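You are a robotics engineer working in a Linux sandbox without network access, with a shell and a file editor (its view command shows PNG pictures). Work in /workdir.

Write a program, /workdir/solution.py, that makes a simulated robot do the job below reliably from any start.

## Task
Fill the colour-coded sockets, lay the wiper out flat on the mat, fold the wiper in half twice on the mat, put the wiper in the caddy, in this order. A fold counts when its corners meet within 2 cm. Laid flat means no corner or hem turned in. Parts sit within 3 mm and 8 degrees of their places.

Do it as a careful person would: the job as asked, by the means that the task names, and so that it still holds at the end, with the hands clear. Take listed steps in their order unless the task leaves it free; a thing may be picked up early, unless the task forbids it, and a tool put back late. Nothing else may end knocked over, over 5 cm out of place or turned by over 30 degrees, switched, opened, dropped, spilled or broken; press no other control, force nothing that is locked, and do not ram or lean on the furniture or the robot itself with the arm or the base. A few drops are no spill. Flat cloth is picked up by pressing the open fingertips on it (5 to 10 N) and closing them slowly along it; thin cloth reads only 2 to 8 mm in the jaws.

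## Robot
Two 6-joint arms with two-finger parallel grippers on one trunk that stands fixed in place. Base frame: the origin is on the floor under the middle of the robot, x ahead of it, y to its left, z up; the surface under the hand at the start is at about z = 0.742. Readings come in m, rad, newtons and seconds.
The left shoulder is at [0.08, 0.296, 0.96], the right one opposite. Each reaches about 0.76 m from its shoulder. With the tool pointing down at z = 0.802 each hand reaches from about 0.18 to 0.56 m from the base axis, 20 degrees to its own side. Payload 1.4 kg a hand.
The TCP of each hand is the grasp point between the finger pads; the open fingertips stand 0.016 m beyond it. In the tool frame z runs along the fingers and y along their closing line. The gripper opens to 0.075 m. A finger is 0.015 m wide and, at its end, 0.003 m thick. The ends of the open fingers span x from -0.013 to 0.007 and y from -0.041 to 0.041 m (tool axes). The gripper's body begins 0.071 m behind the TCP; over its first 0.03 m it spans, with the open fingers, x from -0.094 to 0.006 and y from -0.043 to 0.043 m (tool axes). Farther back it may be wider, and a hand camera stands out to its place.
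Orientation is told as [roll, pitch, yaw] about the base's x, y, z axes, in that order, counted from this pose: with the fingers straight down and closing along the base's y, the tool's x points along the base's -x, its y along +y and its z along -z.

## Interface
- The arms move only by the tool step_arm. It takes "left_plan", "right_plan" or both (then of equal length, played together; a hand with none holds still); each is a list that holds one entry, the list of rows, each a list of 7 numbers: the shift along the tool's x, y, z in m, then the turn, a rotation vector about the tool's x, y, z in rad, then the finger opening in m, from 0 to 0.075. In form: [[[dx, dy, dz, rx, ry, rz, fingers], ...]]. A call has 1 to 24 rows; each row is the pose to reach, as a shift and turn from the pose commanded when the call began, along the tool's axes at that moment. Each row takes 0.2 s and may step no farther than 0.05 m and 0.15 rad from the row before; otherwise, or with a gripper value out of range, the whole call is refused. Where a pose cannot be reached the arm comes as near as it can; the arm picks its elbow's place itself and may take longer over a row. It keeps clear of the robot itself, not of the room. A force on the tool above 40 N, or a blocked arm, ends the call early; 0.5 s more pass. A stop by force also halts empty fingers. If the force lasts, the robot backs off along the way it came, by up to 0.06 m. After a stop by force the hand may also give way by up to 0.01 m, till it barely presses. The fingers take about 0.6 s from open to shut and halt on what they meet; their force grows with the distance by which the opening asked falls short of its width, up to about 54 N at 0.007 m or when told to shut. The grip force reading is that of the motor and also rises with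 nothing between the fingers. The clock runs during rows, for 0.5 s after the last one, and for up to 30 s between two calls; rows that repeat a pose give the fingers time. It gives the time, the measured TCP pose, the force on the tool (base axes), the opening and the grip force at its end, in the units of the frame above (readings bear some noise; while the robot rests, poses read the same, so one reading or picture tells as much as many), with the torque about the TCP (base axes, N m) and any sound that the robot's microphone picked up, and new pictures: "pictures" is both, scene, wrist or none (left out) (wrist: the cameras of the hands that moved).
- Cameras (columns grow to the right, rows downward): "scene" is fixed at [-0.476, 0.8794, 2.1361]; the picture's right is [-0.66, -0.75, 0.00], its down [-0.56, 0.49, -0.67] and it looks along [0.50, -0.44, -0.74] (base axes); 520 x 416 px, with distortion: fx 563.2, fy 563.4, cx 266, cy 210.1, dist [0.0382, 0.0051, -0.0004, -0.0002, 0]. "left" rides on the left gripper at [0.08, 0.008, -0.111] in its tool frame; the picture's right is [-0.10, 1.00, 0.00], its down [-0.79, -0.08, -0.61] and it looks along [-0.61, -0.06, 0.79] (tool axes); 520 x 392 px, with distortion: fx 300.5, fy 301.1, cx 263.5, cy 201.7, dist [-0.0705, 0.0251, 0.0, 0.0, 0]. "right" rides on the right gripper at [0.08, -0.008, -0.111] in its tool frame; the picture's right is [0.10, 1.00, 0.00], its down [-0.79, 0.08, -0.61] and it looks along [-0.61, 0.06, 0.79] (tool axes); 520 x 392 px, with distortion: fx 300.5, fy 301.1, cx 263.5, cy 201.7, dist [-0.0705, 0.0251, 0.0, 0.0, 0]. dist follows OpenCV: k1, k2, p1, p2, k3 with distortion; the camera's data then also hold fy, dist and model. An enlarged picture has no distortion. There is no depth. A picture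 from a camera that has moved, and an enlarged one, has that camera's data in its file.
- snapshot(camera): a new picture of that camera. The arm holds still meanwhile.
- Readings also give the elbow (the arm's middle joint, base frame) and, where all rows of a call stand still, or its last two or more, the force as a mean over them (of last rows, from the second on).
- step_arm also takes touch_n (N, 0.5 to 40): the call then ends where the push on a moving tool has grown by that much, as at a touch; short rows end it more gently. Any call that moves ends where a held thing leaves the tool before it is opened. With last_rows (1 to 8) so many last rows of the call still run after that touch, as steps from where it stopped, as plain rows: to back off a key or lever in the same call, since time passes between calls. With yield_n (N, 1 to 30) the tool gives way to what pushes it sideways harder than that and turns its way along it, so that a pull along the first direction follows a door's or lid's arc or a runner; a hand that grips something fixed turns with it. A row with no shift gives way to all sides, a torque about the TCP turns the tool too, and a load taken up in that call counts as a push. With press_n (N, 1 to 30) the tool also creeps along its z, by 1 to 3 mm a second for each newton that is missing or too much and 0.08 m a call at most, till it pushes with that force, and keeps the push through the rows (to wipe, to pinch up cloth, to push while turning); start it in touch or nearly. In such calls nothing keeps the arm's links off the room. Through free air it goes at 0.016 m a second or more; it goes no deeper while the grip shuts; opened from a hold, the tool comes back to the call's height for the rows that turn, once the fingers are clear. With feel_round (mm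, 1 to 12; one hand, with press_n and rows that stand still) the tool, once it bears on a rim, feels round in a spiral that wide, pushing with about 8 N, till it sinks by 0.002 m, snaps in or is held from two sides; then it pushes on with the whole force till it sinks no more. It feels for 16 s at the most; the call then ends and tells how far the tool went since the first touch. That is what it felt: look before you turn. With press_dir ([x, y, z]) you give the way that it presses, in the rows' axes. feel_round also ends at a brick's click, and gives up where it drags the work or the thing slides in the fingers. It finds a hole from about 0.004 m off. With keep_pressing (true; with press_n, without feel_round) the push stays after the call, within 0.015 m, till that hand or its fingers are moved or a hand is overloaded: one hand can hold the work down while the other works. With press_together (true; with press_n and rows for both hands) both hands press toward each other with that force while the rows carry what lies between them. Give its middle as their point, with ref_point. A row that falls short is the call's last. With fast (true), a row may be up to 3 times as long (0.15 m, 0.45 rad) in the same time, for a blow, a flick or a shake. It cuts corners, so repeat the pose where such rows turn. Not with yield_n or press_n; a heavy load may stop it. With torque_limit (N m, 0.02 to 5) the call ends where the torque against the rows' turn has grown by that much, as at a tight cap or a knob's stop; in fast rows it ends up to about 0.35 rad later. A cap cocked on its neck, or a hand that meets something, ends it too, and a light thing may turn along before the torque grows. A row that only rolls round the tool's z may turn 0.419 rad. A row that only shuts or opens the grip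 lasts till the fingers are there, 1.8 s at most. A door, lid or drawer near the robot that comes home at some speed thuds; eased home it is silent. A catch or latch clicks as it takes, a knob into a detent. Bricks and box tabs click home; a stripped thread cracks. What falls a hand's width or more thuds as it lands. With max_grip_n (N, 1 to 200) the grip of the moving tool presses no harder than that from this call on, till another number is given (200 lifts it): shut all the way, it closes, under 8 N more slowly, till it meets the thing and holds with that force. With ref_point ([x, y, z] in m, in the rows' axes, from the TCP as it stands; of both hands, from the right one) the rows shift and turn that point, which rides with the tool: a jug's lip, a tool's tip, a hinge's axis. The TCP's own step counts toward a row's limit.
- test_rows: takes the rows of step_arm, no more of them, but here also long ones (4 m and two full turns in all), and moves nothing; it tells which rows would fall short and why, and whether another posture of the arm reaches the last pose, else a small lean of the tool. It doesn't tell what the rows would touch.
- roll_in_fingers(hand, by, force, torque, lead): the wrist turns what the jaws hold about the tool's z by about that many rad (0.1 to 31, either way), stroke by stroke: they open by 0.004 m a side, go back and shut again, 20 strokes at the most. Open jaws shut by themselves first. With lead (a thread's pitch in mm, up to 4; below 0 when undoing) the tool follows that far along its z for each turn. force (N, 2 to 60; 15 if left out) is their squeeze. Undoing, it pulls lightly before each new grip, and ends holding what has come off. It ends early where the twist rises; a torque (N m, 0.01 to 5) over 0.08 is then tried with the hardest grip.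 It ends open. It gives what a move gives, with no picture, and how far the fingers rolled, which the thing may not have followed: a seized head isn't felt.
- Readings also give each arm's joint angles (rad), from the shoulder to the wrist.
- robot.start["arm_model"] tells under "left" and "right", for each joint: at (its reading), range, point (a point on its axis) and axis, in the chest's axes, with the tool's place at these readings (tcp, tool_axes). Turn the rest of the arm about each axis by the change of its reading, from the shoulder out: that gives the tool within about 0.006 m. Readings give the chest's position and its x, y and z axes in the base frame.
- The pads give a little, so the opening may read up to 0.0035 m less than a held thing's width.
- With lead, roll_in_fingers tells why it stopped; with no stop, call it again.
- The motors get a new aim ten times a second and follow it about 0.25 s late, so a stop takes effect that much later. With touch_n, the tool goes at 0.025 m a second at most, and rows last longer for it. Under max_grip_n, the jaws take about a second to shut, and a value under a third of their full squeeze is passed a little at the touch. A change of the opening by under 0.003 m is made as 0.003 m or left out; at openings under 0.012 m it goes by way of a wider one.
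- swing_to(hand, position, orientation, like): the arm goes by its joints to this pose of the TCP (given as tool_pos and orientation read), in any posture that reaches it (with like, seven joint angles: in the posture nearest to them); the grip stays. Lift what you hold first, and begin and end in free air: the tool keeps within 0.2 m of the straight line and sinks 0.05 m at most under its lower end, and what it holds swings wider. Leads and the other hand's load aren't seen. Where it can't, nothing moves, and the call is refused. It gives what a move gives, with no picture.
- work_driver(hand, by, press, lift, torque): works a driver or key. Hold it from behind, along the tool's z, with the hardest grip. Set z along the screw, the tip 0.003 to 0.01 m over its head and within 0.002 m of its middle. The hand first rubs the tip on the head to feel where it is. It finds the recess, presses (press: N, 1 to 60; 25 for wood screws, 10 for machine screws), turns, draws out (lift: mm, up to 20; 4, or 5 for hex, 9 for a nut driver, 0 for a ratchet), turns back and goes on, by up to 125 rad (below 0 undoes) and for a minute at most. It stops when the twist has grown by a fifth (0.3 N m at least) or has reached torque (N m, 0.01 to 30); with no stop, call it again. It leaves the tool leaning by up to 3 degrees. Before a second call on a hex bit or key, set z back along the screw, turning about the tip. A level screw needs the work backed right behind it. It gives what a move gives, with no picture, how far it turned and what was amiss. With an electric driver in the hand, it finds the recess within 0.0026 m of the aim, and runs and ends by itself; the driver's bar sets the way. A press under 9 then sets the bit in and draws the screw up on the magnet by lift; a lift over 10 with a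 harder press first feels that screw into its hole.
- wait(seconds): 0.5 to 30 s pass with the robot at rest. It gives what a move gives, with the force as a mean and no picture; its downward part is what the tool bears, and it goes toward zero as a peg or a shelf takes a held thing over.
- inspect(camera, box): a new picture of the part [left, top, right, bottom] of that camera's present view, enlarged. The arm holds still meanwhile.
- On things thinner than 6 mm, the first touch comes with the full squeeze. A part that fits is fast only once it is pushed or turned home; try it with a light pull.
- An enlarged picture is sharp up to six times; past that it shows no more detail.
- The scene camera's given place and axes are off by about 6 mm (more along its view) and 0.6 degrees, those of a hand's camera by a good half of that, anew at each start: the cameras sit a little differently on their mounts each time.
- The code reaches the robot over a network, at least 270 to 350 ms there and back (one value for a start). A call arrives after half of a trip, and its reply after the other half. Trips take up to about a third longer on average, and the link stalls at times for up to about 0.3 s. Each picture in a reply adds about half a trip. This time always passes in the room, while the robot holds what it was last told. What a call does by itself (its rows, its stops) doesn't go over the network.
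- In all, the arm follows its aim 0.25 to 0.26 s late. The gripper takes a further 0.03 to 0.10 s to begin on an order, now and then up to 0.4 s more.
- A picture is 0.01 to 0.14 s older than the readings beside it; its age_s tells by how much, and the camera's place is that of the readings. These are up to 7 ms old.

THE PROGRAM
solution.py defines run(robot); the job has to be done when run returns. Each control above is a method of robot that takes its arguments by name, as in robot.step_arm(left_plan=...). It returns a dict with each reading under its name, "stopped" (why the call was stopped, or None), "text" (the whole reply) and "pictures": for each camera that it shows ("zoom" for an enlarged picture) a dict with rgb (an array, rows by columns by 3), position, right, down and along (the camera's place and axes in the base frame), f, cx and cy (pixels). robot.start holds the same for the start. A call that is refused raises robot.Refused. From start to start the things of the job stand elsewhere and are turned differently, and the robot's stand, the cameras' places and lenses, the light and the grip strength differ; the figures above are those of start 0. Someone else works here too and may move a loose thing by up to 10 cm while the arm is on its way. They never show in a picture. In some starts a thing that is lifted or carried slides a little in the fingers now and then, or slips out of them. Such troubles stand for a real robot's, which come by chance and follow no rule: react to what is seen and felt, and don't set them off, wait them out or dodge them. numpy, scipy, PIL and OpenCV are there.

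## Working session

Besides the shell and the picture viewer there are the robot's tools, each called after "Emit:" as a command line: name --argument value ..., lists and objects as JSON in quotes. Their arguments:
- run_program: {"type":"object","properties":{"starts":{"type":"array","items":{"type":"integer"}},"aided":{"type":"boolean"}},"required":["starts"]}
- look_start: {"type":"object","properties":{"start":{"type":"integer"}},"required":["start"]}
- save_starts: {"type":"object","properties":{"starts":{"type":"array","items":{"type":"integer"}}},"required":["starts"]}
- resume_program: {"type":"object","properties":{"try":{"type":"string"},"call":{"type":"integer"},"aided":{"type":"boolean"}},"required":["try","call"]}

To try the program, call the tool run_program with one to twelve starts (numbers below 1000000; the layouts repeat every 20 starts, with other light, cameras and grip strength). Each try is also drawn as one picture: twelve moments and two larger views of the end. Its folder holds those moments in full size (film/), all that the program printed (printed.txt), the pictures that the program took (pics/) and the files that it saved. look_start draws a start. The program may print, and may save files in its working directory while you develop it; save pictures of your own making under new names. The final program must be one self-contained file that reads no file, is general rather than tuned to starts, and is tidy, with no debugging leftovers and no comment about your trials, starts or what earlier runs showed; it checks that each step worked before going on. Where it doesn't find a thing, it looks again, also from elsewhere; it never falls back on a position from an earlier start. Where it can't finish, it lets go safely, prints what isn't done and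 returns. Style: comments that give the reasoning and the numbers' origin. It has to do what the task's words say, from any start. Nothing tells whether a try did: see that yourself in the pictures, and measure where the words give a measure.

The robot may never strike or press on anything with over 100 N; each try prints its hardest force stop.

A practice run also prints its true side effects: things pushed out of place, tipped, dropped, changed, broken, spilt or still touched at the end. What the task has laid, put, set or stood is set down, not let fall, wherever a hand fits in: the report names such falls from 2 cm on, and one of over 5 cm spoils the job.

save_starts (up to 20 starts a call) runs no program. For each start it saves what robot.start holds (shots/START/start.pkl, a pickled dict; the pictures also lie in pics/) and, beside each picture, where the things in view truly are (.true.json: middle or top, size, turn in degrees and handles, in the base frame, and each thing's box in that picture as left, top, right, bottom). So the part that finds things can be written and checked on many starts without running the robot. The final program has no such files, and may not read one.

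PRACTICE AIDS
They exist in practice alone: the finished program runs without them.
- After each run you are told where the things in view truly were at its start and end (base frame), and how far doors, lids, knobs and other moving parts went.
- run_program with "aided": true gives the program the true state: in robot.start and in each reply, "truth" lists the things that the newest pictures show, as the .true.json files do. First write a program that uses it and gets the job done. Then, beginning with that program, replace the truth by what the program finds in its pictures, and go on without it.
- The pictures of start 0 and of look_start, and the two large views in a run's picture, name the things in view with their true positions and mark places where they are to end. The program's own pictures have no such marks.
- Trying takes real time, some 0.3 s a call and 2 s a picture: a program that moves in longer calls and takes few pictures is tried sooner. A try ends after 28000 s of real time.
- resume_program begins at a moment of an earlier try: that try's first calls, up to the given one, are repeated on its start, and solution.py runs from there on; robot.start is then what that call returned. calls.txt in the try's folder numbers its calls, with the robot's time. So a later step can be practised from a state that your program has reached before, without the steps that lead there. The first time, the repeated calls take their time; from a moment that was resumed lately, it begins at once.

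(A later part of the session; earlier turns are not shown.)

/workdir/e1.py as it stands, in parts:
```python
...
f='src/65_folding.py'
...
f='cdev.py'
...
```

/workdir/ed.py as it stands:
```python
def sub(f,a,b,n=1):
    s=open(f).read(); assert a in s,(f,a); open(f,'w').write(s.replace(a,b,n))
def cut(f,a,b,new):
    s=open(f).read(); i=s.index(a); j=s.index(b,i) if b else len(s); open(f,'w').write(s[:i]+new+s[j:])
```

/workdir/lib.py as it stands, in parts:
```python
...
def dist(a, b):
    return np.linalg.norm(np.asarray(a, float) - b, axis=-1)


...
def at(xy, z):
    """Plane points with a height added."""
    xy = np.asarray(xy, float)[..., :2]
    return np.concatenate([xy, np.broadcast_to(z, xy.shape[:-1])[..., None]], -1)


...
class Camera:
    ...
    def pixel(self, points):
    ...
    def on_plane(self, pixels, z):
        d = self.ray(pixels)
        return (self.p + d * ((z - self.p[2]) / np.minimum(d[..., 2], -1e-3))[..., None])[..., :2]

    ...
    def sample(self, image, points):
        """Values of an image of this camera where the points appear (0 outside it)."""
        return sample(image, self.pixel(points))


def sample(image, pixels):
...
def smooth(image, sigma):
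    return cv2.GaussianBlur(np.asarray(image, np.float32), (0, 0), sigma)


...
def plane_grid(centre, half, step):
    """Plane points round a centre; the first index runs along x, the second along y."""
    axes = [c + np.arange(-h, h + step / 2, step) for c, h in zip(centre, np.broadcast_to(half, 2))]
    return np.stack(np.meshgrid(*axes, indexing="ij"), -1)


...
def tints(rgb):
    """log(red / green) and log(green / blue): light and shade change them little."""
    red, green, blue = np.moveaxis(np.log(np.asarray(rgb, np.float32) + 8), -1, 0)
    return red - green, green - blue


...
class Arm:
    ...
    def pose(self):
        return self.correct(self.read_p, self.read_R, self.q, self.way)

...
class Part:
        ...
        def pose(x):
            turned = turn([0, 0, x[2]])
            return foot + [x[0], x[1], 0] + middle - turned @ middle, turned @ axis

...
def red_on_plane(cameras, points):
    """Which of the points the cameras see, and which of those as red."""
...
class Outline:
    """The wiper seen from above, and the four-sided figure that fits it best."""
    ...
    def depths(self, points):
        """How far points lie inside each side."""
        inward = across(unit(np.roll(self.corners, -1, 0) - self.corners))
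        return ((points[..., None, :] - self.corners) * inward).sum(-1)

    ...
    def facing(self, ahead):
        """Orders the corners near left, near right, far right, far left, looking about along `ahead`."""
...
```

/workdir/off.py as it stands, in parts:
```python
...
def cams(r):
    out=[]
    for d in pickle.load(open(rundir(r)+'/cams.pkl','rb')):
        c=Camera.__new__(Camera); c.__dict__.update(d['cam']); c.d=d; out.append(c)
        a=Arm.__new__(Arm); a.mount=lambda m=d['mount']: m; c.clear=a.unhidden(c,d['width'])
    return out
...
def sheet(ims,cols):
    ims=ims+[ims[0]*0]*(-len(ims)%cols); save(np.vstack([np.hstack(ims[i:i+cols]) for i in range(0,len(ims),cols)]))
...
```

Emit:
run_program --starts '[38,54,41,44,47,48,49,62,66,76,51,60]' --aided true

```text
start 38: the program ran to its end; ended at 626 s after 373 calls; force stops 0; side effects: shift cloth is still touched; picture: runs/183_start38/film.png
truly, at the start (base frame, m): oil dropper middle [0.517, 0.487, 0.782], turned 81.0 degrees; tip brush middle [0.409, 0.236, 0.776], turned 48.0 degrees; green gauge middle [0.445, 0.529, 0.773], turned 105.0 degrees; red gauge middle [0.455, 0.569, 0.773], turned 98.0 degrees; wax stick middle [0.373, 0.411, 0.771], turned -160.0 degrees; wiper middle [0.511, -0.372, 0.741], its own corners [[0.396, -0.195, 0.744], [0.309, -0.448, 0.739], [0.629, -0.556, 0.741], [0.714, -0.291, 0.741]], 99% lying open; mat top [0.57, -0.02, 0.742], turned -90.0 degrees; caddy top [0.638, 0.325, 0.744], turned -90.0 degrees
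truly, at the end (base frame, m): oil dropper middle [0.478, 0.404, 0.786], turned -179.0 degrees; tip brush middle [0.478, 0.364, 0.78], turned 67.0 degrees; green gauge middle [0.478, 0.324, 0.776], turned 89.0 degrees; red gauge middle [0.478, 0.284, 0.776], turned 58.0 degrees; wax stick middle [0.478, 0.244, 0.774], turned -166.0 degrees; wiper middle [0.625, 0.082, 0.747], its own corners [[0.698, 0.023, 0.755], [0.705, 0.017, 0.743], [0.706, 0.014, 0.745], [0.702, 0.016, 0.755]], 23% lying open; mat top [0.57, -0.02, 0.742], turned -90.0 degrees; caddy middle [0.61, 0.325, 0.752], turned -90.0 degrees; leaflet middle [0.919, 0.06, 0.873], turned -90.0 degrees
truly, parts that move: spares box lid flap turns from 90 (shut) to 0 (open) degrees: 0 at the start, 0 to 0 on the way, 0 at the end
F8 F2 F3 F4 [1.8,1.8] S8 S9 S8 [4.0,4.7] P27(2,2,2|-7,-3,17|-15,-11,19) P25 h5 P17(2,2,2|1,-2,12|-5,-8,14) h9 P17 P17 cad0
Traceback (most recent call last):
  File "solution.py", line 2050, in put_away
    self.close(self.pin(arm, -1, edge_seen(camera, fold, left) - 0.045 * left, outline, first,
    ~~~~~~~~~~^^^^^^^^^^^^^^^^^^^^^^^^^^^^^^^^^^^^^^^^^^^^^^^^^^^^^^^^^^^^^^^^^^^^^^^^^^^^^^^^
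  File "solution.py", line 2261, in h
    r=g(self,*a,**k); f(self,r,*a); return r
                      ~^^^^^^^^^^^
  File "solution.py", line 2266, in _closed
    if len(paths)==1 and s.rig.left in paths: SUM.append('D[%.1f t%.2f]'%(s.rig.left.width*1e3,np.arcsin(np.hypot(*s.rig.left.pose[1][2,:1])))); s.mark('scooped')
                                                                                                         ~~~~~~~~^^^^^^^^^^^^^^^^^^^^^^^^^^^
TypeError: hypot() takes from 2 to 3 positional arguments but 1 were given

start 54: the program ran to its end; ended at 625 s after 385 calls; force stops 0; side effects: shift cloth is still touched; picture: runs/183_start54/film.png
truly, at the start (base frame, m): oil dropper middle [0.457, 0.541, 0.782], turned -83.0 degrees; tip brush middle [0.304, 0.335, 0.776], turned 121.0 degrees; green gauge middle [0.265, 0.554, 0.773], turned 172.0 degrees; red gauge middle [0.275, 0.235, 0.773], turned -110.0 degrees; wax stick middle [0.292, 0.285, 0.771], turned 85.0 degrees; wiper middle [0.488, -0.35, 0.742], its own corners [[0.297, -0.258, 0.742], [0.355, -0.518, 0.742], [0.685, -0.446, 0.741], [0.62, -0.176, 0.743]], 99% lying open; mat top [0.47, -0.02, 0.742], turned -90.0 degrees; caddy top [0.538, 0.325, 0.744], turned -90.0 degrees; caddy middle [0.51, 0.325, 0.752], turned -90.0 degrees
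truly, at the end (base frame, m): oil dropper middle [0.377, 0.405, 0.786], turned -54.0 degrees; tip brush middle [0.377, 0.365, 0.78], turned 141.0 degrees; green gauge middle [0.378, 0.325, 0.776], turned 157.0 degrees; red gauge middle [0.378, 0.285, 0.776], turned -83.0 degrees; wax stick middle [0.378, 0.245, 0.774], turned -154.0 degrees; wiper middle [0.504, 0.074, 0.747], its own corners [[0.584, 0.02, 0.755], [0.582, 0.011, 0.743], [0.586, 0.01, 0.745], [0.585, 0.011, 0.756]], 23% lying open; mat top [0.47, -0.02, 0.742], turned -90.0 degrees; caddy top [0.538, 0.325, 0.744], turned -90.0 degrees; caddy middle [0.51, 0.325, 0.752], turned -90.0 degrees; leaflet middle [0.817, 0.061, 0.873], turned -90.0 degrees
truly, parts that move: spares box lid flap turns from 90 (shut) to 0 (open) degrees: 0 at the start, 0 to 0 on the way, 0 at the end
F8 F2 F2 F3 [1.8,1.8] S8 S7 S8 [3.9,6.6] P26(1,4,2|-8,3,18|-17,-4,20) P25 h6 P14(1,4,2|0,4,11|-3,-2,14) h4 P14 P14 cad0
Traceback (most recent call last):
  File "solution.py", line 2050, in put_away
    self.close(self.pin(arm, -1, edge_seen(camera, fold, left) - 0.045 * left, outline, first,
    ~~~~~~~~~~^^^^^^^^^^^^^^^^^^^^^^^^^^^^^^^^^^^^^^^^^^^^^^^^^^^^^^^^^^^^^^^^^^^^^^^^^^^^^^^^
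  File "solution.py", line 2261, in h
    r=g(self,*a,**k); f(self,r,*a); return r
                      ~^^^^^^^^^^^
  File "solution.py", line 2266, in _closed
    if len(paths)==1 and s.rig.left in paths: SUM.append('D[%.1f t%.2f]'%(s.rig.left.width*1e3,np.arcsin(np.hypot(*s.rig.left.pose[1][2,:1])))); s.mark('scooped')
                                                                                                         ~~~~~~~~^^^^^^^^^^^^^^^^^^^^^^^^^^^
TypeError: hypot() takes from 2 to 3 positional arguments but 1 were given

start 41: the program ran to its end; ended at 513 s after 334 calls; force stops 0; side effects: shift cloth is still touched; picture: runs/183_start41/film.png
truly, at the start (base frame, m): oil dropper middle [0.465, 0.4, 0.782], turned 36.0 degrees; tip brush middle [0.326, 0.24, 0.776], turned -17.0 degrees; green gauge middle [0.323, 0.188, 0.773], turned 18.0 degrees; red gauge middle [0.338, 0.142, 0.773], turned 11.0 degrees; wax stick middle [0.365, 0.359, 0.771], turned 67.0 degrees; wiper middle [0.492, -0.408, 0.742], its own corners [[0.289, -0.349, 0.742], [0.388, -0.597, 0.742], [0.702, -0.471, 0.741], [0.594, -0.214, 0.743]], 99% lying open; mat top [0.52, -0.12, 0.742], turned -90.0 degrees; caddy top [0.588, 0.225, 0.744], turned -90.0 degrees; spares box lid flap middle [0.49, 0.805, 0.741], turned to 0.0 degrees (shut 90.0, open 0.0); caddy middle [0.56, 0.225, 0.752], turned -90.0 degrees
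truly, at the end (base frame, m): oil dropper middle [0.428, 0.304, 0.786], turned 65.0 degrees; tip brush middle [0.428, 0.264, 0.78], turned 0.0 degrees; green gauge middle [0.428, 0.224, 0.776], turned 61.0 degrees; red gauge middle [0.428, 0.184, 0.776], turned 87.0 degrees; wax stick middle [0.428, 0.144, 0.774], turned 60.0 degrees; wiper middle [0.569, -0.018, 0.748], its own corners [[0.654, -0.067, 0.755], [0.653, -0.072, 0.743], [0.656, -0.073, 0.745], [0.653, -0.08, 0.755]], 22% lying open; mat top [0.52, -0.12, 0.742], turned -90.0 degrees; caddy top [0.588, 0.225, 0.744], turned -90.0 degrees; caddy middle [0.56, 0.225, 0.752], turned -90.0 degrees; leaflet middle [0.869, -0.04, 0.873], turned -90.0 degrees
truly, parts that move: spares box lid flap turns from 90 (shut) to 0 (open) degrees: 0 at the start, 0 to 0 on the way, 0 at the end
F8 F2 F3 [1.8,1.8] S8 S8 [4.2,3.9] P32(1,3,2|-2,-1,19|-26,-6,18) P31 h10 P14(1,2,1|8,-1,12|-0,-4,12) h3 P14 P14(1,2,1|7,-1,12|-2,-1,13) cad0
Traceback (most recent call last):
  File "solution.py", line 2050, in put_away
    self.close(self.pin(arm, -1, edge_seen(camera, fold, left) - 0.045 * left, outline, first,
    ~~~~~~~~~~^^^^^^^^^^^^^^^^^^^^^^^^^^^^^^^^^^^^^^^^^^^^^^^^^^^^^^^^^^^^^^^^^^^^^^^^^^^^^^^^
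  File "solution.py", line 2261, in h
    r=g(self,*a,**k); f(self,r,*a); return r
                      ~^^^^^^^^^^^
  File "solution.py", line 2266, in _closed
    if len(paths)==1 and s.rig.left in paths: SUM.append('D[%.1f t%.2f]'%(s.rig.left.width*1e3,np.arcsin(np.hypot(*s.rig.left.pose[1][2,:1])))); s.mark('scooped')
                                                                                                         ~~~~~~~~^^^^^^^^^^^^^^^^^^^^^^^^^^^
TypeError: hypot() takes from 2 to 3 positional arguments but 1 were given

start 44: the program ran to its end; ended at 649 s after 407 calls; force stops 0; side effects: shift cloth is still touched; picture: runs/183_start44/film.png
truly, at the start (base frame, m): oil dropper middle [0.351, 0.219, 0.782], turned -93.0 degrees; tip brush middle [0.422, 0.38, 0.776], turned -21.0 degrees; green gauge middle [0.35, 0.3, 0.773], turned 33.0 degrees; red gauge middle [0.314, 0.163, 0.773], turned -167.0 degrees; wax stick middle [0.316, 0.418, 0.771], turned 86.0 degrees; wiper middle [0.536, -0.504, 0.741], its own corners [[0.338, -0.429, 0.742], [0.418, -0.684, 0.742], [0.74, -0.583, 0.741], [0.652, -0.319, 0.743]], 99% lying open; mat top [0.52, -0.12, 0.742], turned -90.0 degrees; caddy top [0.588, 0.225, 0.744], turned -90.0 degrees; caddy middle [0.56, 0.225, 0.752], turned -90.0 degrees
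truly, at the end (base frame, m): oil dropper middle [0.427, 0.304, 0.786], turned -64.0 degrees; tip brush middle [0.428, 0.264, 0.78], turned -2.0 degrees; green gauge middle [0.427, 0.225, 0.776], turned 10.0 degrees; red gauge middle [0.428, 0.184, 0.776], turned -163.0 degrees; wax stick middle [0.428, 0.145, 0.774], turned 82.0 degrees; wiper middle [0.558, -0.016, 0.747], its own corners [[0.641, -0.065, 0.757], [0.641, -0.072, 0.743], [0.644, -0.073, 0.745], [0.641, -0.073, 0.757]], 22% lying open; mat top [0.52, -0.12, 0.742], turned -90.0 degrees; caddy top [0.588, 0.225, 0.744], turned -90.0 degrees; caddy middle [0.56, 0.225, 0.752], turned -90.0 degrees; leaflet middle [0.869, -0.04, 0.873], turned -90.0 degrees
truly, parts that move: spares box lid flap turns from 90 (shut) to 0 (open) degrees: 0 at the start, 0 to 0 on the way, 0 at the end
F8 F2 F2 F2 F4 [1.9,1.9] S8 S8 [3.7,3.7] P31(1,2,2|-7,-0,18|-25,-4,18) P30 h8 P14(1,3,2|2,-0,14|-3,-2,14) h3 P15 P15 cad0
Traceback (most recent call last):
  File "solution.py", line 2050, in put_away
    self.close(self.pin(arm, -1, edge_seen(camera, fold, left) - 0.045 * left, outline, first,
    ~~~~~~~~~~^^^^^^^^^^^^^^^^^^^^^^^^^^^^^^^^^^^^^^^^^^^^^^^^^^^^^^^^^^^^^^^^^^^^^^^^^^^^^^^^
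  File "solution.py", line 2261, in h
    r=g(self,*a,**k); f(self,r,*a); return r
                      ~^^^^^^^^^^^
  File "solution.py", line 2266, in _closed
    if len(paths)==1 and s.rig.left in paths: SUM.append('D[%.1f t%.2f]'%(s.rig.left.width*1e3,np.arcsin(np.hypot(*s.rig.left.pose[1][2,:1])))); s.mark('scooped')
                                                                                                         ~~~~~~~~^^^^^^^^^^^^^^^^^^^^^^^^^^^
TypeError: hypot() takes from 2 to 3 positional arguments but 1 were given

start 47: the program ran to its end; ended at 590 s after 376 calls; force stops 0; side effects: shift cloth is still touched; picture: runs/183_start47/film.png
truly, at the start (base frame, m): oil dropper middle [0.282, 0.323, 0.782], turned -111.0 degrees; tip brush middle [0.286, 0.163, 0.776], turned -98.0 degrees; green gauge middle [0.31, 0.366, 0.773], turned 90.0 degrees; red gauge middle [0.308, 0.251, 0.773], turned -119.0 degrees; wax stick middle [0.287, 0.109, 0.771], turned -105.0 degrees; wiper middle [0.437, -0.412, 0.742], its own corners [[0.281, -0.269, 0.744], [0.26, -0.535, 0.742], [0.597, -0.562, 0.741], [0.614, -0.284, 0.743]], 99% lying open; mat top [0.47, -0.12, 0.742], turned -90.0 degrees; caddy top [0.538, 0.225, 0.744], turned -90.0 degrees; caddy middle [0.51, 0.225, 0.752], turned -90.0 degrees
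truly, at the end (base frame, m): oil dropper middle [0.378, 0.305, 0.786], turned -83.0 degrees; tip brush middle [0.379, 0.264, 0.78], turned -77.0 degrees; green gauge middle [0.377, 0.225, 0.776], turned 102.0 degrees; red gauge middle [0.378, 0.184, 0.776], turned -89.0 degrees; wax stick middle [0.377, 0.144, 0.774], turned -54.0 degrees; wiper middle [0.507, -0.022, 0.747], its own corners [[0.58, -0.082, 0.756], [0.581, -0.091, 0.743], [0.582, -0.093, 0.745], [0.583, -0.089, 0.756]], 23% lying open; mat top [0.47, -0.12, 0.742], turned -90.0 degrees; caddy top [0.538, 0.225, 0.744], turned -90.0 degrees; caddy middle [0.51, 0.225, 0.752], turned -90.0 degrees; leaflet middle [0.819, -0.04, 0.873], turned -90.0 degrees
trying again: the wiper is no longer where it was
trying again: the wiper is no longer where it was
trying again: the wiper is no longer where it was
F8 F3 F3 F3 F3 [2.0,1.8] S9 S9 S9 [4.2,4.0] P26(2,1,2|-12,0,19|-15,-8,19) P25 h8 P14(2,2,2|-3,2,13|-4,-4,13) h7 P14 P14 cad0
Traceback (most recent call last):
  File "solution.py", line 2050, in put_away
    self.close(self.pin(arm, -1, edge_seen(camera, fold, left) - 0.045 * left, outline, first,
    ~~~~~~~~~~^^^^^^^^^^^^^^^^^^^^^^^^^^^^^^^^^^^^^^^^^^^^^^^^^^^^^^^^^^^^^^^^^^^^^^^^^^^^^^^^
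  File "solution.py", line 2261, in h
    r=g(self,*a,**k); f(self,r,*a); return r
                      ~^^^^^^^^^^^
  File "solution.py", line 2266, in _closed
    if len(paths)==1 and s.rig.left in paths: SUM.append('D[%.1f t%.2f]'%(s.rig.left.width*1e3,np.arcsin(np.hypot(*s.rig.left.pose[1][2,:1])))); s.mark('scooped')
                                                                                                         ~~~~~~~~^^^^^^^^^^^^^^^^^^^^^^^^^^^
TypeError: hypot() takes from 2 to 3 positional arguments but 1 were given

start 48: the program ran to its end; ended at 519 s after 328 calls; force stops 0; side effects: shift cloth is still touched; picture: runs/183_start48/film.png
truly, at the start (base frame, m): oil dropper middle [0.349, 0.432, 0.782], turned 120.0 degrees; tip brush middle [0.327, 0.147, 0.776], turned -83.0 degrees; green gauge middle [0.431, 0.418, 0.773], turned 163.0 degrees; red gauge middle [0.324, 0.371, 0.773], turned 39.0 degrees; wax stick middle [0.345, 0.293, 0.771], turned -27.0 degrees; wiper middle [0.506, -0.387, 0.742], its own corners [[0.34, -0.255, 0.744], [0.339, -0.522, 0.742], [0.676, -0.524, 0.741], [0.674, -0.246, 0.743]], 99% lying open; mat top [0.52, -0.12, 0.742], turned -90.0 degrees; caddy top [0.588, 0.225, 0.744], turned -90.0 degrees; caddy middle [0.56, 0.225, 0.752], turned -90.0 degrees
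truly, at the end (base frame, m): oil dropper middle [0.428, 0.304, 0.786], turned 149.0 degrees; tip brush middle [0.428, 0.264, 0.78], turned -62.0 degrees; green gauge middle [0.427, 0.225, 0.776], turned 147.0 degrees; red gauge middle [0.428, 0.184, 0.776], turned 79.0 degrees; wax stick middle [0.427, 0.144, 0.774], turned -30.0 degrees; wiper middle [0.559, -0.019, 0.747], its own corners [[0.627, -0.085, 0.752], [0.628, -0.089, 0.743], [0.63, -0.091, 0.745], [0.625, -0.1, 0.756]], 24% lying open; mat top [0.52, -0.12, 0.742], turned -90.0 degrees; caddy top [0.588, 0.225, 0.744], turned -90.0 degrees; caddy middle [0.56, 0.225, 0.752], turned -90.0 degrees; leaflet middle [0.869, -0.04, 0.873], turned -90.0 degrees
truly, parts that move: spares box lid flap turns from 90 (shut) to 0 (open) degrees: 0 at the start, 0 to 0 on the way, 0 at the end
F8 F3 [1.9,2.5] S8 S7 S7 [3.6,3.9] P17(1,4,2|5,-1,16|3,-7,15) P17 h5 P15(0,4,1|12,1,8|10,-4,9) h2 P16 P15 cad0
Traceback (most recent call last):
  File "solution.py", line 2050, in put_away
    self.close(self.pin(arm, -1, edge_seen(camera, fold, left) - 0.045 * left, outline, first,
    ~~~~~~~~~~^^^^^^^^^^^^^^^^^^^^^^^^^^^^^^^^^^^^^^^^^^^^^^^^^^^^^^^^^^^^^^^^^^^^^^^^^^^^^^^^
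  File "solution.py", line 2261, in h
    r=g(self,*a,**k); f(self,r,*a); return r
                      ~^^^^^^^^^^^
  File "solution.py", line 2266, in _closed
    if len(paths)==1 and s.rig.left in paths: SUM.append('D[%.1f t%.2f]'%(s.rig.left.width*1e3,np.arcsin(np.hypot(*s.rig.left.pose[1][2,:1])))); s.mark('scooped')
                                                                                                         ~~~~~~~~^^^^^^^^^^^^^^^^^^^^^^^^^^^
TypeError: hypot() takes from 2 to 3 positional arguments but 1 were given

start 49: the program ran to its end; ended at 546 s after 340 calls; force stops 0; side effects: shift cloth is still touched; picture: runs/183_start49/film.png
truly, at the start (base frame, m): oil dropper middle [0.262, 0.407, 0.782], turned 38.0 degrees; tip brush middle [0.276, 0.184, 0.776], turned 167.0 degrees; green gauge middle [0.277, 0.276, 0.773], turned 56.0 degrees; red gauge middle [0.284, 0.132, 0.773], turned 52.0 degrees; wax stick middle [0.342, 0.405, 0.771], turned -91.0 degrees; wiper middle [0.468, -0.446, 0.742], its own corners [[0.275, -0.359, 0.742], [0.339, -0.618, 0.742], [0.667, -0.537, 0.741], [0.595, -0.268, 0.743]], 99% lying open; mat top [0.47, -0.12, 0.742], turned -90.0 degrees; caddy top [0.538, 0.225, 0.744], turned -90.0 degrees; caddy middle [0.51, 0.225, 0.752], turned -90.0 degrees
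truly, at the end (base frame, m): oil dropper middle [0.378, 0.304, 0.786], turned 74.0 degrees; tip brush middle [0.378, 0.264, 0.78], turned -174.0 degrees; green gauge middle [0.377, 0.224, 0.776], turned 33.0 degrees; red gauge middle [0.378, 0.184, 0.776], turned 137.0 degrees; wax stick middle [0.378, 0.144, 0.774], turned -95.0 degrees; wiper middle [0.505, -0.019, 0.748], its own corners [[0.585, -0.074, 0.75], [0.59, -0.072, 0.743], [0.59, -0.076, 0.744], [0.587, -0.08, 0.75]], 22% lying open; mat top [0.47, -0.12, 0.742], turned -90.0 degrees; caddy top [0.538, 0.225, 0.744], turned -90.0 degrees; caddy middle [0.51, 0.225, 0.752], turned -90.0 degrees; leaflet middle [0.819, -0.04, 0.873], turned -90.0 degrees
truly, parts that move: spares box lid flap turns from 90 (shut) to 0 (open) degrees: 0 at the start, 0 to 0 on the way, 0 at the end
F7 F2 F2 F3 [1.8,1.8] S9 S9 [4.0,3.6] P26(3,2,2|-3,-2,17|-10,-12,20) P25 h2 P13(2,2,2|8,-2,7|6,-9,8) h-1 P12(3,-0,1|9,-4,7|5,-8,8) P12 cad0
Traceback (most recent call last):
  File "solution.py", line 2050, in put_away
    self.close(self.pin(arm, -1, edge_seen(camera, fold, left) - 0.045 * left, outline, first,
    ~~~~~~~~~~^^^^^^^^^^^^^^^^^^^^^^^^^^^^^^^^^^^^^^^^^^^^^^^^^^^^^^^^^^^^^^^^^^^^^^^^^^^^^^^^
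  File "solution.py", line 2261, in h
    r=g(self,*a,**k); f(self,r,*a); return r
                      ~^^^^^^^^^^^
  File "solution.py", line 2266, in _closed
    if len(paths)==1 and s.rig.left in paths: SUM.append('D[%.1f t%.2f]'%(s.rig.left.width*1e3,np.arcsin(np.hypot(*s.rig.left.pose[1][2,:1])))); s.mark('scooped')
                                                                                                         ~~~~~~~~^^^^^^^^^^^^^^^^^^^^^^^^^^^
TypeError: hypot() takes from 2 to 3 positional arguments but 1 were given

start 62: the program ran to its end; ended at 521 s after 330 calls; force stops 0; side effects: shift cloth is still touched; picture: runs/183_start62/film.png
truly, at the start (base frame, m): oil dropper middle [0.315, 0.266, 0.782], turned 121.0 degrees; tip brush middle [0.323, 0.36, 0.776], turned 10.0 degrees; green gauge middle [0.486, 0.575, 0.773], turned -155.0 degrees; red gauge middle [0.439, 0.475, 0.773], turned -120.0 degrees; wax stick middle [0.318, 0.498, 0.771], turned -19.0 degrees; wiper middle [0.516, -0.319, 0.742], its own corners [[0.347, -0.192, 0.744], [0.351, -0.458, 0.742], [0.689, -0.453, 0.741], [0.68, -0.175, 0.743]], 100% lying open; mat top [0.52, -0.02, 0.742], turned -90.0 degrees; caddy middle [0.56, 0.325, 0.752], turned -90.0 degrees; spares box lid flap middle [0.49, 0.905, 0.741], turned to 0.0 degrees (shut 90.0, open 0.0)
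truly, at the end (base frame, m): oil dropper middle [0.427, 0.404, 0.786], turned 150.0 degrees; tip brush middle [0.428, 0.365, 0.78], turned 30.0 degrees; green gauge middle [0.427, 0.325, 0.776], turned -90.0 degrees; red gauge middle [0.428, 0.284, 0.776], turned -91.0 degrees; wax stick middle [0.428, 0.244, 0.774], turned -25.0 degrees; wiper middle [0.564, 0.079, 0.748], its own corners [[0.642, 0.015, 0.752], [0.642, 0.02, 0.743], [0.646, 0.021, 0.744], [0.641, 0.009, 0.755]], 23% lying open; mat top [0.52, -0.02, 0.742], turned -90.0 degrees; caddy top [0.588, 0.325, 0.744], turned -90.0 degrees; caddy middle [0.56, 0.325, 0.752], turned -90.0 degrees; leaflet middle [0.869, 0.06, 0.873], turned -90.0 degrees
truly, parts that move: spares box lid flap turns from 90 (shut) to 0 (open) degrees: 0 at the start, 0 to 0 on the way, 0 at the end; spares box lid turns from 90 (shut) to 0 (open) degrees: 0 at the start, 0 to 0 on the way, 0 at the end; spares box right lid wing turns from 90 (shut) to 0 (open) degrees: 0 at the start, 0 to 0 on the way, 0 at the end; spares box left lid wing turns from 90 (shut) to 0 (open) degrees: 0 at the start, 0 to 0 on the way, 0 at the end
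F8 F3 [1.9,1.9] S7 S6 S6 [4.0,4.0] P16(-0,4,1|2,2,16|0,0,16) P16 h5 P15(-0,4,1|11,2,9|9,1,10) h2 P16 P17 cad0
Traceback (most recent call last):
  File "solution.py", line 2050, in put_away
    self.close(self.pin(arm, -1, edge_seen(camera, fold, left) - 0.045 * left, outline, first,
    ~~~~~~~~~~^^^^^^^^^^^^^^^^^^^^^^^^^^^^^^^^^^^^^^^^^^^^^^^^^^^^^^^^^^^^^^^^^^^^^^^^^^^^^^^^
  File "solution.py", line 2261, in h
    r=g(self,*a,**k); f(self,r,*a); return r
                      ~^^^^^^^^^^^
  File "solution.py", line 2266, in _closed
    if len(paths)==1 and s.rig.left in paths: SUM.append('D[%.1f t%.2f]'%(s.rig.left.width*1e3,np.arcsin(np.hypot(*s.rig.left.pose[1][2,:1])))); s.mark('scooped')
                                                                                                         ~~~~~~~~^^^^^^^^^^^^^^^^^^^^^^^^^^^
TypeError: hypot() takes from 2 to 3 positional arguments but 1 were given

start 66: the program ran to its end; ended at 585 s after 364 calls; force stops 0; side effects: shift cloth is still touched; picture: runs/183_start66/film.png
truly, at the start (base frame, m): oil dropper middle [0.244, 0.164, 0.782], turned 41.0 degrees; tip brush middle [0.238, 0.301, 0.776], turned 38.0 degrees; green gauge middle [0.215, 0.439, 0.773], turned 8.0 degrees; red gauge middle [0.207, 0.246, 0.773], turned 94.0 degrees; wax stick middle [0.314, 0.366, 0.771], turned -113.0 degrees; wiper middle [0.442, -0.488, 0.741], its own corners [[0.296, -0.335, 0.742], [0.258, -0.599, 0.742], [0.592, -0.647, 0.741], [0.627, -0.371, 0.741]], 99% lying open; mat top [0.42, -0.12, 0.742], turned -90.0 degrees; caddy top [0.488, 0.225, 0.744], turned -90.0 degrees; caddy middle [0.46, 0.225, 0.752], turned -90.0 degrees
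truly, at the end (base frame, m): oil dropper middle [0.327, 0.305, 0.786], turned 69.0 degrees; tip brush middle [0.328, 0.264, 0.78], turned 66.0 degrees; green gauge middle [0.328, 0.224, 0.776], turned -7.0 degrees; red gauge middle [0.328, 0.184, 0.776], turned 88.0 degrees; wax stick middle [0.328, 0.144, 0.774], turned -118.0 degrees; wiper middle [0.469, -0.02, 0.747], its own corners [[0.551, -0.071, 0.753], [0.551, -0.078, 0.743], [0.552, -0.079, 0.745], [0.551, -0.082, 0.746]], 23% lying open; mat top [0.42, -0.12, 0.742], turned -90.0 degrees; caddy top [0.488, 0.225, 0.744], turned -90.0 degrees; caddy middle [0.46, 0.225, 0.752], turned -90.0 degrees; leaflet middle [0.769, -0.04, 0.873], turned -90.0 degrees
truly, parts that move: spares box lid flap turns from 90 (shut) to 0 (open) degrees: 0 at the start, 0 to 0 on the way, 0 at the end
F7 [33.2,2.8] F6 F6 F6 [2.0,2.0] S6 S6 S5 [5.2,3.6] P23(3,2,2|-4,-1,16|-11,-5,19) P21 h-1 P14(2,1,1|6,0,3|1,-3,14) h6 P14 P14 cad0
Traceback (most recent call last):
  File "solution.py", line 2050, in put_away
    self.close(self.pin(arm, -1, edge_seen(camera, fold, left) - 0.045 * left, outline, first,
    ~~~~~~~~~~^^^^^^^^^^^^^^^^^^^^^^^^^^^^^^^^^^^^^^^^^^^^^^^^^^^^^^^^^^^^^^^^^^^^^^^^^^^^^^^^
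  File "solution.py", line 2261, in h
    r=g(self,*a,**k); f(self,r,*a); return r
                      ~^^^^^^^^^^^
  File "solution.py", line 2266, in _closed
    if len(paths)==1 and s.rig.left in paths: SUM.append('D[%.1f t%.2f]'%(s.rig.left.width*1e3,np.arcsin(np.hypot(*s.rig.left.pose[1][2,:1])))); s.mark('scooped')
                                                                                                         ~~~~~~~~^^^^^^^^^^^^^^^^^^^^^^^^^^^
TypeError: hypot() takes from 2 to 3 positional arguments but 1 were given

start 76: the program ran to its end; ended at 582 s after 355 calls; force stops 0; side effects: shift cloth is still touched; picture: runs/183_start76/film.png
truly, at the start (base frame, m): oil dropper middle [0.354, 0.349, 0.782], turned -24.0 degrees; tip brush middle [0.338, 0.21, 0.776], turned -52.0 degrees; green gauge middle [0.348, 0.287, 0.773], turned 39.0 degrees; red gauge middle [0.325, 0.49, 0.773], turned -51.0 degrees; wax stick middle [0.395, 0.424, 0.771], turned 179.0 degrees; wiper middle [0.516, -0.388, 0.742], its own corners [[0.324, -0.298, 0.742], [0.384, -0.558, 0.742], [0.714, -0.482, 0.741], [0.646, -0.212, 0.743]], 99% lying open; mat top [0.52, -0.07, 0.742], turned -90.0 degrees; caddy top [0.588, 0.275, 0.744], turned -90.0 degrees; caddy middle [0.56, 0.275, 0.752], turned -90.0 degrees
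truly, at the end (base frame, m): oil dropper middle [0.428, 0.354, 0.786], turned 15.0 degrees; tip brush middle [0.428, 0.315, 0.78], turned -32.0 degrees; green gauge middle [0.428, 0.276, 0.776], turned 16.0 degrees; red gauge middle [0.428, 0.234, 0.776], turned -23.0 degrees; wax stick middle [0.428, 0.194, 0.774], turned 174.0 degrees; wiper middle [0.57, 0.031, 0.746], its own corners [[0.648, -0.021, 0.758], [0.651, -0.031, 0.743], [0.654, -0.032, 0.745], [0.653, -0.028, 0.757]], 23% lying open; mat top [0.52, -0.07, 0.742], turned -90.0 degrees; caddy top [0.588, 0.275, 0.744], turned -90.0 degrees; caddy middle [0.56, 0.275, 0.752], turned -90.0 degrees; leaflet middle [0.869, 0.01, 0.873], turned -90.0 degrees
truly, parts that move: spares box lid flap turns from 90 (shut) to 0 (open) degrees: 0 at the start, 0 to 0 on the way, 0 at the end
F8 F2 F2 F4 [2.0,2.0] S8 S8 [3.9,6.2] P26(1,4,2|-9,3,17|-15,-5,19) P25 h7 P17(1,4,2|-3,3,14|-8,-2,15) h5 P17 P17 cad0
Traceback (most recent call last):
  File "solution.py", line 2050, in put_away
    self.close(self.pin(arm, -1, edge_seen(camera, fold, left) - 0.045 * left, outline, first,
    ~~~~~~~~~~^^^^^^^^^^^^^^^^^^^^^^^^^^^^^^^^^^^^^^^^^^^^^^^^^^^^^^^^^^^^^^^^^^^^^^^^^^^^^^^^
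  File "solution.py", line 2261, in h
    r=g(self,*a,**k); f(self,r,*a); return r
                      ~^^^^^^^^^^^
  File "solution.py", line 2266, in _closed
    if len(paths)==1 and s.rig.left in paths: SUM.append('D[%.1f t%.2f]'%(s.rig.left.width*1e3,np.arcsin(np.hypot(*s.rig.left.pose[1][2,:1])))); s.mark('scooped')
                                                                                                         ~~~~~~~~^^^^^^^^^^^^^^^^^^^^^^^^^^^
TypeError: hypot() takes from 2 to 3 positional arguments but 1 were given

start 51: the program ran to its end; ended at 602 s after 382 calls; force stops 0; side effects: shift cloth is still touched; picture: runs/183_start51/film.png
truly, at the start (base frame, m): oil dropper middle [0.296, 0.458, 0.782], turned 135.0 degrees; tip brush middle [0.296, 0.29, 0.776], turned 40.0 degrees; green gauge middle [0.285, 0.353, 0.773], turned -71.0 degrees; red gauge middle [0.377, 0.485, 0.773], turned -61.0 degrees; wax stick middle [0.456, 0.438, 0.771], turned -56.0 degrees; wiper middle [0.389, -0.453, 0.741], its own corners [[0.229, -0.315, 0.742], [0.217, -0.582, 0.74], [0.554, -0.596, 0.741], [0.562, -0.318, 0.741]], 99% lying open; mat top [0.47, -0.07, 0.742], turned -90.0 degrees; caddy top [0.538, 0.275, 0.744], turned -90.0 degrees; caddy middle [0.51, 0.275, 0.752], turned -90.0 degrees
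truly, at the end (base frame, m): oil dropper middle [0.378, 0.354, 0.786], turned 163.0 degrees; tip brush middle [0.377, 0.315, 0.78], turned 60.0 degrees; green gauge middle [0.378, 0.274, 0.776], turned -43.0 degrees; red gauge middle [0.378, 0.234, 0.776], turned -23.0 degrees; wax stick middle [0.377, 0.194, 0.774], turned -61.0 degrees; wiper middle [0.518, 0.029, 0.748], its own corners [[0.606, -0.02, 0.753], [0.604, -0.021, 0.743], [0.607, -0.022, 0.745], [0.603, -0.027, 0.753]], 22% lying open; mat top [0.47, -0.07, 0.742], turned -90.0 degrees; caddy top [0.538, 0.275, 0.744], turned -90.0 degrees; caddy middle [0.51, 0.275, 0.752], turned -90.0 degrees; leaflet middle [0.819, 0.01, 0.873], turned -90.0 degrees
truly, parts that move: spares box lid flap turns from 90 (shut) to 0 (open) degrees: 0 at the start, 0 to 0 on the way, 0 at the end
F7 F3 [33.6,2.4] F6 F5 F6 [2.4,1.9] S4 S3 S3 [6.5,4.1] P23(1,2,2|-6,-3,20|-17,-1,15) P21(1,2,2|-4,-3,20|-14,-0,14) h-0 P13(1,2,2|8,-1,10|-0,-1,13) h2 P13 P13 cad0
Traceback (most recent call last):
  File "solution.py", line 2050, in put_away
    self.close(self.pin(arm, -1, edge_seen(camera, fold, left) - 0.045 * left, outline, first,
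    ~~~~~~~~~~^^^^^^^^^^^^^^^^^^^^^^^^^^^^^^^^^^^^^^^^^^^^^^^^^^^^^^^^^^^^^^^^^^^^^^^^^^^^^^^^
  File "solution.py", line 2261, in h
    r=g(self,*a,**k); f(self,r,*a); return r
                      ~^^^^^^^^^^^
  File "solution.py", line 2266, in _closed
    if len(paths)==1 and s.rig.left in paths: SUM.append('D[%.1f t%.2f]'%(s.rig.left.width*1e3,np.arcsin(np.hypot(*s.rig.left.pose[1][2,:1])))); s.mark('scooped')
                                                                                                         ~~~~~~~~^^^^^^^^^^^^^^^^^^^^^^^^^^^
TypeError: hypot() takes from 2 to 3 positional arguments but 1 were given

start 60: the program ran to its end; ended at 520 s after 329 calls; force stops 0; side effects: shift cloth is still touched; picture: runs/183_start60/film.png
truly, at the start (base frame, m): oil dropper middle [0.234, 0.334, 0.782], turned 131.0 degrees; tip brush middle [0.233, 0.413, 0.776], turned 118.0 degrees; green gauge middle [0.215, 0.179, 0.773], turned -56.0 degrees; red gauge middle [0.249, 0.243, 0.773], turned -59.0 degrees; wax stick middle [0.323, 0.478, 0.771], turned -139.0 degrees; wiper middle [0.451, -0.362, 0.742], its own corners [[0.273, -0.248, 0.744], [0.298, -0.513, 0.742], [0.634, -0.481, 0.741], [0.603, -0.205, 0.743]], 99% lying open; mat top [0.42, -0.07, 0.742], turned -90.0 degrees; caddy top [0.488, 0.275, 0.744], turned -90.0 degrees; caddy middle [0.46, 0.275, 0.752], turned -90.0 degrees
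truly, at the end (base frame, m): oil dropper middle [0.327, 0.354, 0.786], turned 160.0 degrees; tip brush middle [0.328, 0.314, 0.78], turned 139.0 degrees; green gauge middle [0.327, 0.275, 0.776], turned -70.0 degrees; red gauge middle [0.328, 0.234, 0.776], turned -22.0 degrees; wax stick middle [0.328, 0.194, 0.774], turned -146.0 degrees; wiper middle [0.468, 0.033, 0.747], its own corners [[0.545, -0.028, 0.75], [0.543, -0.028, 0.743], [0.546, -0.03, 0.745], [0.544, -0.037, 0.754]], 23% lying open; mat top [0.42, -0.07, 0.742], turned -90.0 degrees; caddy top [0.488, 0.275, 0.744], turned -90.0 degrees; caddy middle [0.46, 0.275, 0.752], turned -90.0 degrees; leaflet middle [0.769, 0.01, 0.873], turned -90.0 degrees
F8 F3 [2.0,2.0] S8 S7 S7 [3.7,3.7] P17(-0,3,2|-0,2,17|-2,-1,16) P17 h5 P12(0,3,1|9,3,7|7,1,8) h-1 P12 P12 cad0
Traceback (most recent call last):
  File "solution.py", line 2050, in put_away
    self.close(self.pin(arm, -1, edge_seen(camera, fold, left) - 0.045 * left, outline, first,
    ~~~~~~~~~~^^^^^^^^^^^^^^^^^^^^^^^^^^^^^^^^^^^^^^^^^^^^^^^^^^^^^^^^^^^^^^^^^^^^^^^^^^^^^^^^
  File "solution.py", line 2261, in h
    r=g(self,*a,**k); f(self,r,*a); return r
                      ~^^^^^^^^^^^
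  File "solution.py", line 2266, in _closed
    if len(paths)==1 and s.rig.left in paths: SUM.append('D[%.1f t%.2f]'%(s.rig.left.width*1e3,np.arcsin(np.hypot(*s.rig.left.pose[1][2,:1])))); s.mark('scooped')
                                                                                                         ~~~~~~~~^^^^^^^^^^^^^^^^^^^^^^^^^^^
TypeError: hypot() takes from 2 to 3 positional arguments but 1 were given
```

```bash
cd /workdir && python3 - <<'E'
from ed import *
sub('cdev.py',"np.arcsin(np.hypot(*s.rig.left.pose[1][2,:1]))","np.arcsin(abs(s.rig.left.pose[1][2,0]))")
sub('cdev.py',"r=g(self,*a,**k); f(self,r,*a); return r","""r=g(self,*a,**k)
        try: f(self,r,*a)
        except (TypeError,KeyError,AttributeError,IndexError,ValueError) as e: print('devbug',repr(e))
        return r""")
E
cat off.py | head -30; cut -c1-220 runs/183_start47/trace.txt | head -24; sed -n 120,175p runs/183_start47/calls.txt | cut -c1-110 | awk 'NR%1==0' | head -5
```

```text
import pickle,glob,sys
from lib import *
np.set_printoptions(linewidth=200, suppress=True, precision=4)
def rundir(r): return sorted(glob.glob('runs/*'))[-1] if r=='last' else (r if r.startswith('runs') else glob.glob('runs/'+r+'*')[0])
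def cams(r):
    out=[]
    for d in pickle.load(open(rundir(r)+'/cams.pkl','rb')):
        c=Camera.__new__(Camera); c.__dict__.update(d['cam']); c.d=d; out.append(c)
        a=Arm.__new__(Arm); a.mount=lambda m=d['mount']: m; c.clear=a.unhidden(c,d['width'])
    return out
def save(img,name='tmp/a.png'): cv2.imwrite(name,np.ascontiguousarray(np.clip(img,0,255).astype(np.uint8)[...,::-1]) if img.ndim==3 else np.clip(img,0,255).astype(np.uint8))
def start(s): return pickle.load(open(f'shots/{s}/start.pkl','rb'))
def off(c): return c.d['mat']-np.array(c.d['truth']['mat_top']['top'][:2])
def txy(c,name): return np.array(c.d['truth'][name]['centre'][:2])+off(c)
NAMES=['wax stick','red gauge','green gauge','tip brush','oil dropper']
def crop_fit(c,p,foot,axis,text,size=200,half=45,extra=None):
    u,v=c.pixel(foot+axis*p.height/2); k=size/(2*half)
    M=np.array([[k,0,size/2-k*u],[0,k,size/2-k*v]]); im=cv2.warpAffine(c.rgb,M,(size,size),flags=cv2.INTER_CUBIC)
    if hasattr(c,'colours'):
        m=cv2.warpAffine(c.colours[p.colour].astype(np.uint8)*255,M,(size,size))>127; im[m^ndimage.binary_erosion(m)]=(0,255,255)
    W=p.wire(c,foot,axis)[0]
    if extra is not None: W=np.r_[W,extra]
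    for q in c.pixel(W)@M[:,:2].T+M[:,2]: cv2.circle(im,(int(round(q[0])),int(round(q[1]))),0,(255,0,255),-1)
    cv2.putText(im,text,(2,12),0,0.42,(0,0,0),1); return im
def sheet(ims,cols):
    ims=ims+[ims[0]*0]*(-len(ims)%cols); save(np.vstack([np.hstack(ims[i:i+cols]) for i in range(0,len(ims),cols)]))
import lib,io
class _U(pickle.Unpickler):
    def find_class(s,m,n): return getattr(lib,n) if m=='<run_path>' else super().find_class(m,n)
def states(n=100): return [_U(open(f,'rb')).load() for f in sorted(glob.glob('tmp/states/*.pkl'))[-n:]]
CP cal 39
CP wiper 149
156 seen t225 [[274,-274,2],[253,-540,0],[590,-567,-1],[607,-289,1]] top8 w33.0,75.0 | size[335 268] flaw4 [4 2 2 3] err[2 4 4 1] uns0 folds0
CP wiper 164
172 seen t251 [[316,-12,2],[292,-286,2],[624,-313,1],[650,-37,1]] top3 w33.0,74.6 | size[333 276] flaw5 [6 3 3 5] err[2 0 2 3] uns0 folds0
CP wiper 180
188 seen t277 [[316,-12,2],[292,-286,2],[624,-313,1],[650,-37,1]] top3 w40.0,74.6 | size[334 277] flaw5 [6 2 2 5] err[3 0 3 6] uns0 folds0
CP wiper 196
204 seen t302 [[316,-12,2],[292,-286,2],[624,-313,1],[650,-37,1]] top3 w40.0,74.6 | size[333 276] flaw4 [4 3 1 4] err[2 1 2 3] uns0 folds0
CP wiper 212
220 seen t327 [[316,-12,2],[292,-286,2],[624,-313,1],[650,-37,1]] top3 w40.0,74.6 | size[333 276] flaw5 [4 3 3 5] err[3 1 3 4] uns0 folds0
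232 pinched t348 [[332,-10,2],[305,-285,2],[609,-314,1],[634,-36,1]] top16 w2.0,1.8
CP wiper 237
246 seen t376 [[434,-19,1],[416,-296,1],[417,-299,2],[443,-21,1]] top12 w39.8,74.8 | size[168 276] flaw4 [1 4 3 4] err[8 1 2 2] uns0 folds1
CP wiper 255
262 seen t402 [[271,-37,1],[547,-65,1],[550,-64,2],[274,-28,1]] top12 w39.8,74.8 | size[168 277] flaw3 [5 3 3 4] err[10  2  2  1] uns0 folds1
CP wiper 270
277 seen t422 [[264,-46,1],[540,-53,1],[543,-51,2],[266,-37,1]] top11 w39.8,74.8 | size[168 277] flaw3 [4 4 4 4] err[9 2 2 1] uns0 folds1
285 pinched t437 [[295,-53,3],[533,-56,1],[535,-54,3],[294,-43,6]] top18 w4.2,4.0
CP wiper 293
297 seen t458 [[529,-66,20],[545,-60,1],[547,-59,3],[533,-58,20]] top20 w44.7,75.0 | size[169 137] flaw4 [4 4 3 4] err[19  2  1 13] uns0 folds2
CP wiper 305
308 seen t478 [[543,-180,20],[550,-195,1],[552,-196,3],[550,-183,20]] top20 w44.7,75.0 | size[169 137] flaw3 [3 3 2 5] err[15  1  4 11] uns0 folds2
324 flattened t506 [[552,-180,14],[556,-184,1],[558,-186,3],[558,-181,14]] top20 w44.7,33.9
120 176.3 s step_arm
121 177.9 s step_arm
122 179.6 s step_arm
123 180.9 s step_arm
124 182.6 s step_arm
```

```bash
cd /workdir && cat > t53.py <<'E'
from off import *
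CC=cams('183_start47'); C=[c for c in CC if 164<=c.d['n']<=228]
print([(c.d['n'],c.d['arm'],c.d['pose'][0].round(2).tolist()) for c in C])
o=Outline([c for c in C if c.d['n']<=172],np.array([.47,-.16])).facing(np.array([1.,0]))
ims=[]
for c in [c for c in C if c.d['pose'][0][2]<0.85]:
    grid, z = plane_grid(o.centre, 0.3, 0.004), o.z
    seen, red = red_on_plane([c], at(grid, z))
    seen &= dist(grid, c.p[:2]) < 1.2 * (c.p[2] - z)
    depth = o.depths(grid).min(-1)
    raised = o.depths(c.on_plane(c.pixel(at(grid, z)), z + 0.022)).min(-1)
    pale = c.sample(tints(smooth(c.rgb, 0.7))[0], at(grid, z)) > 0.25
    wrong = seen & np.where(red, np.maximum(depth, raised) < -0.008, ~pale & (depth > 0.008)) & (depth > -0.04)
    im=c.rgb.copy().astype(np.uint8)
    for q in c.pixel(at(grid[wrong],z)): cv2.circle(im,(int(q[0]),int(q[1])),1,(0,255,0),-1)
    print(c.d['n'],c.d['arm'],wrong.sum()); ims.append(im)
sheet(ims[:4],2)
E
python3 t53.py
```

```text
[(167, 'right', [0.42, -0.18, 0.96]), (169, 'right', [0.31, -0.19, 0.96]), (171, 'right', [0.46, -0.25, 0.96]), (175, 'left', [0.48, -0.04, 0.79]), (176, 'right', [0.46, -0.27, 0.8]), (183, 'right', [0.41, -0.17, 0.94]), (185, 'right', [0.31, -0.14, 0.94]), (187, 'right', [0.47, -0.26, 0.94]), (191, 'left', [0.48, -0.04, 0.79]), (192, 'right', [0.46, -0.27, 0.8]), (199, 'right', [0.44, -0.2, 0.92]), (201, 'right', [0.5, -0.24, 0.92]), (203, 'right', [0.37, -0.26, 0.92]), (207, 'left', [0.48, -0.04, 0.79]), (208, 'right', [0.46, -0.27, 0.8]), (215, 'right', [0.41, -0.19, 0.96]), (217, 'right', [0.31, -0.21, 0.96]), (219, 'right', [0.45, -0.26, 0.96]), (223, 'left', [0.48, -0.04, 0.79]), (224, 'right', [0.46, -0.27, 0.8])]
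175 left 319
176 right 0
191 left 201
192 right 0
207 left 321
208 right 0
223 left 0
224 right 0
```

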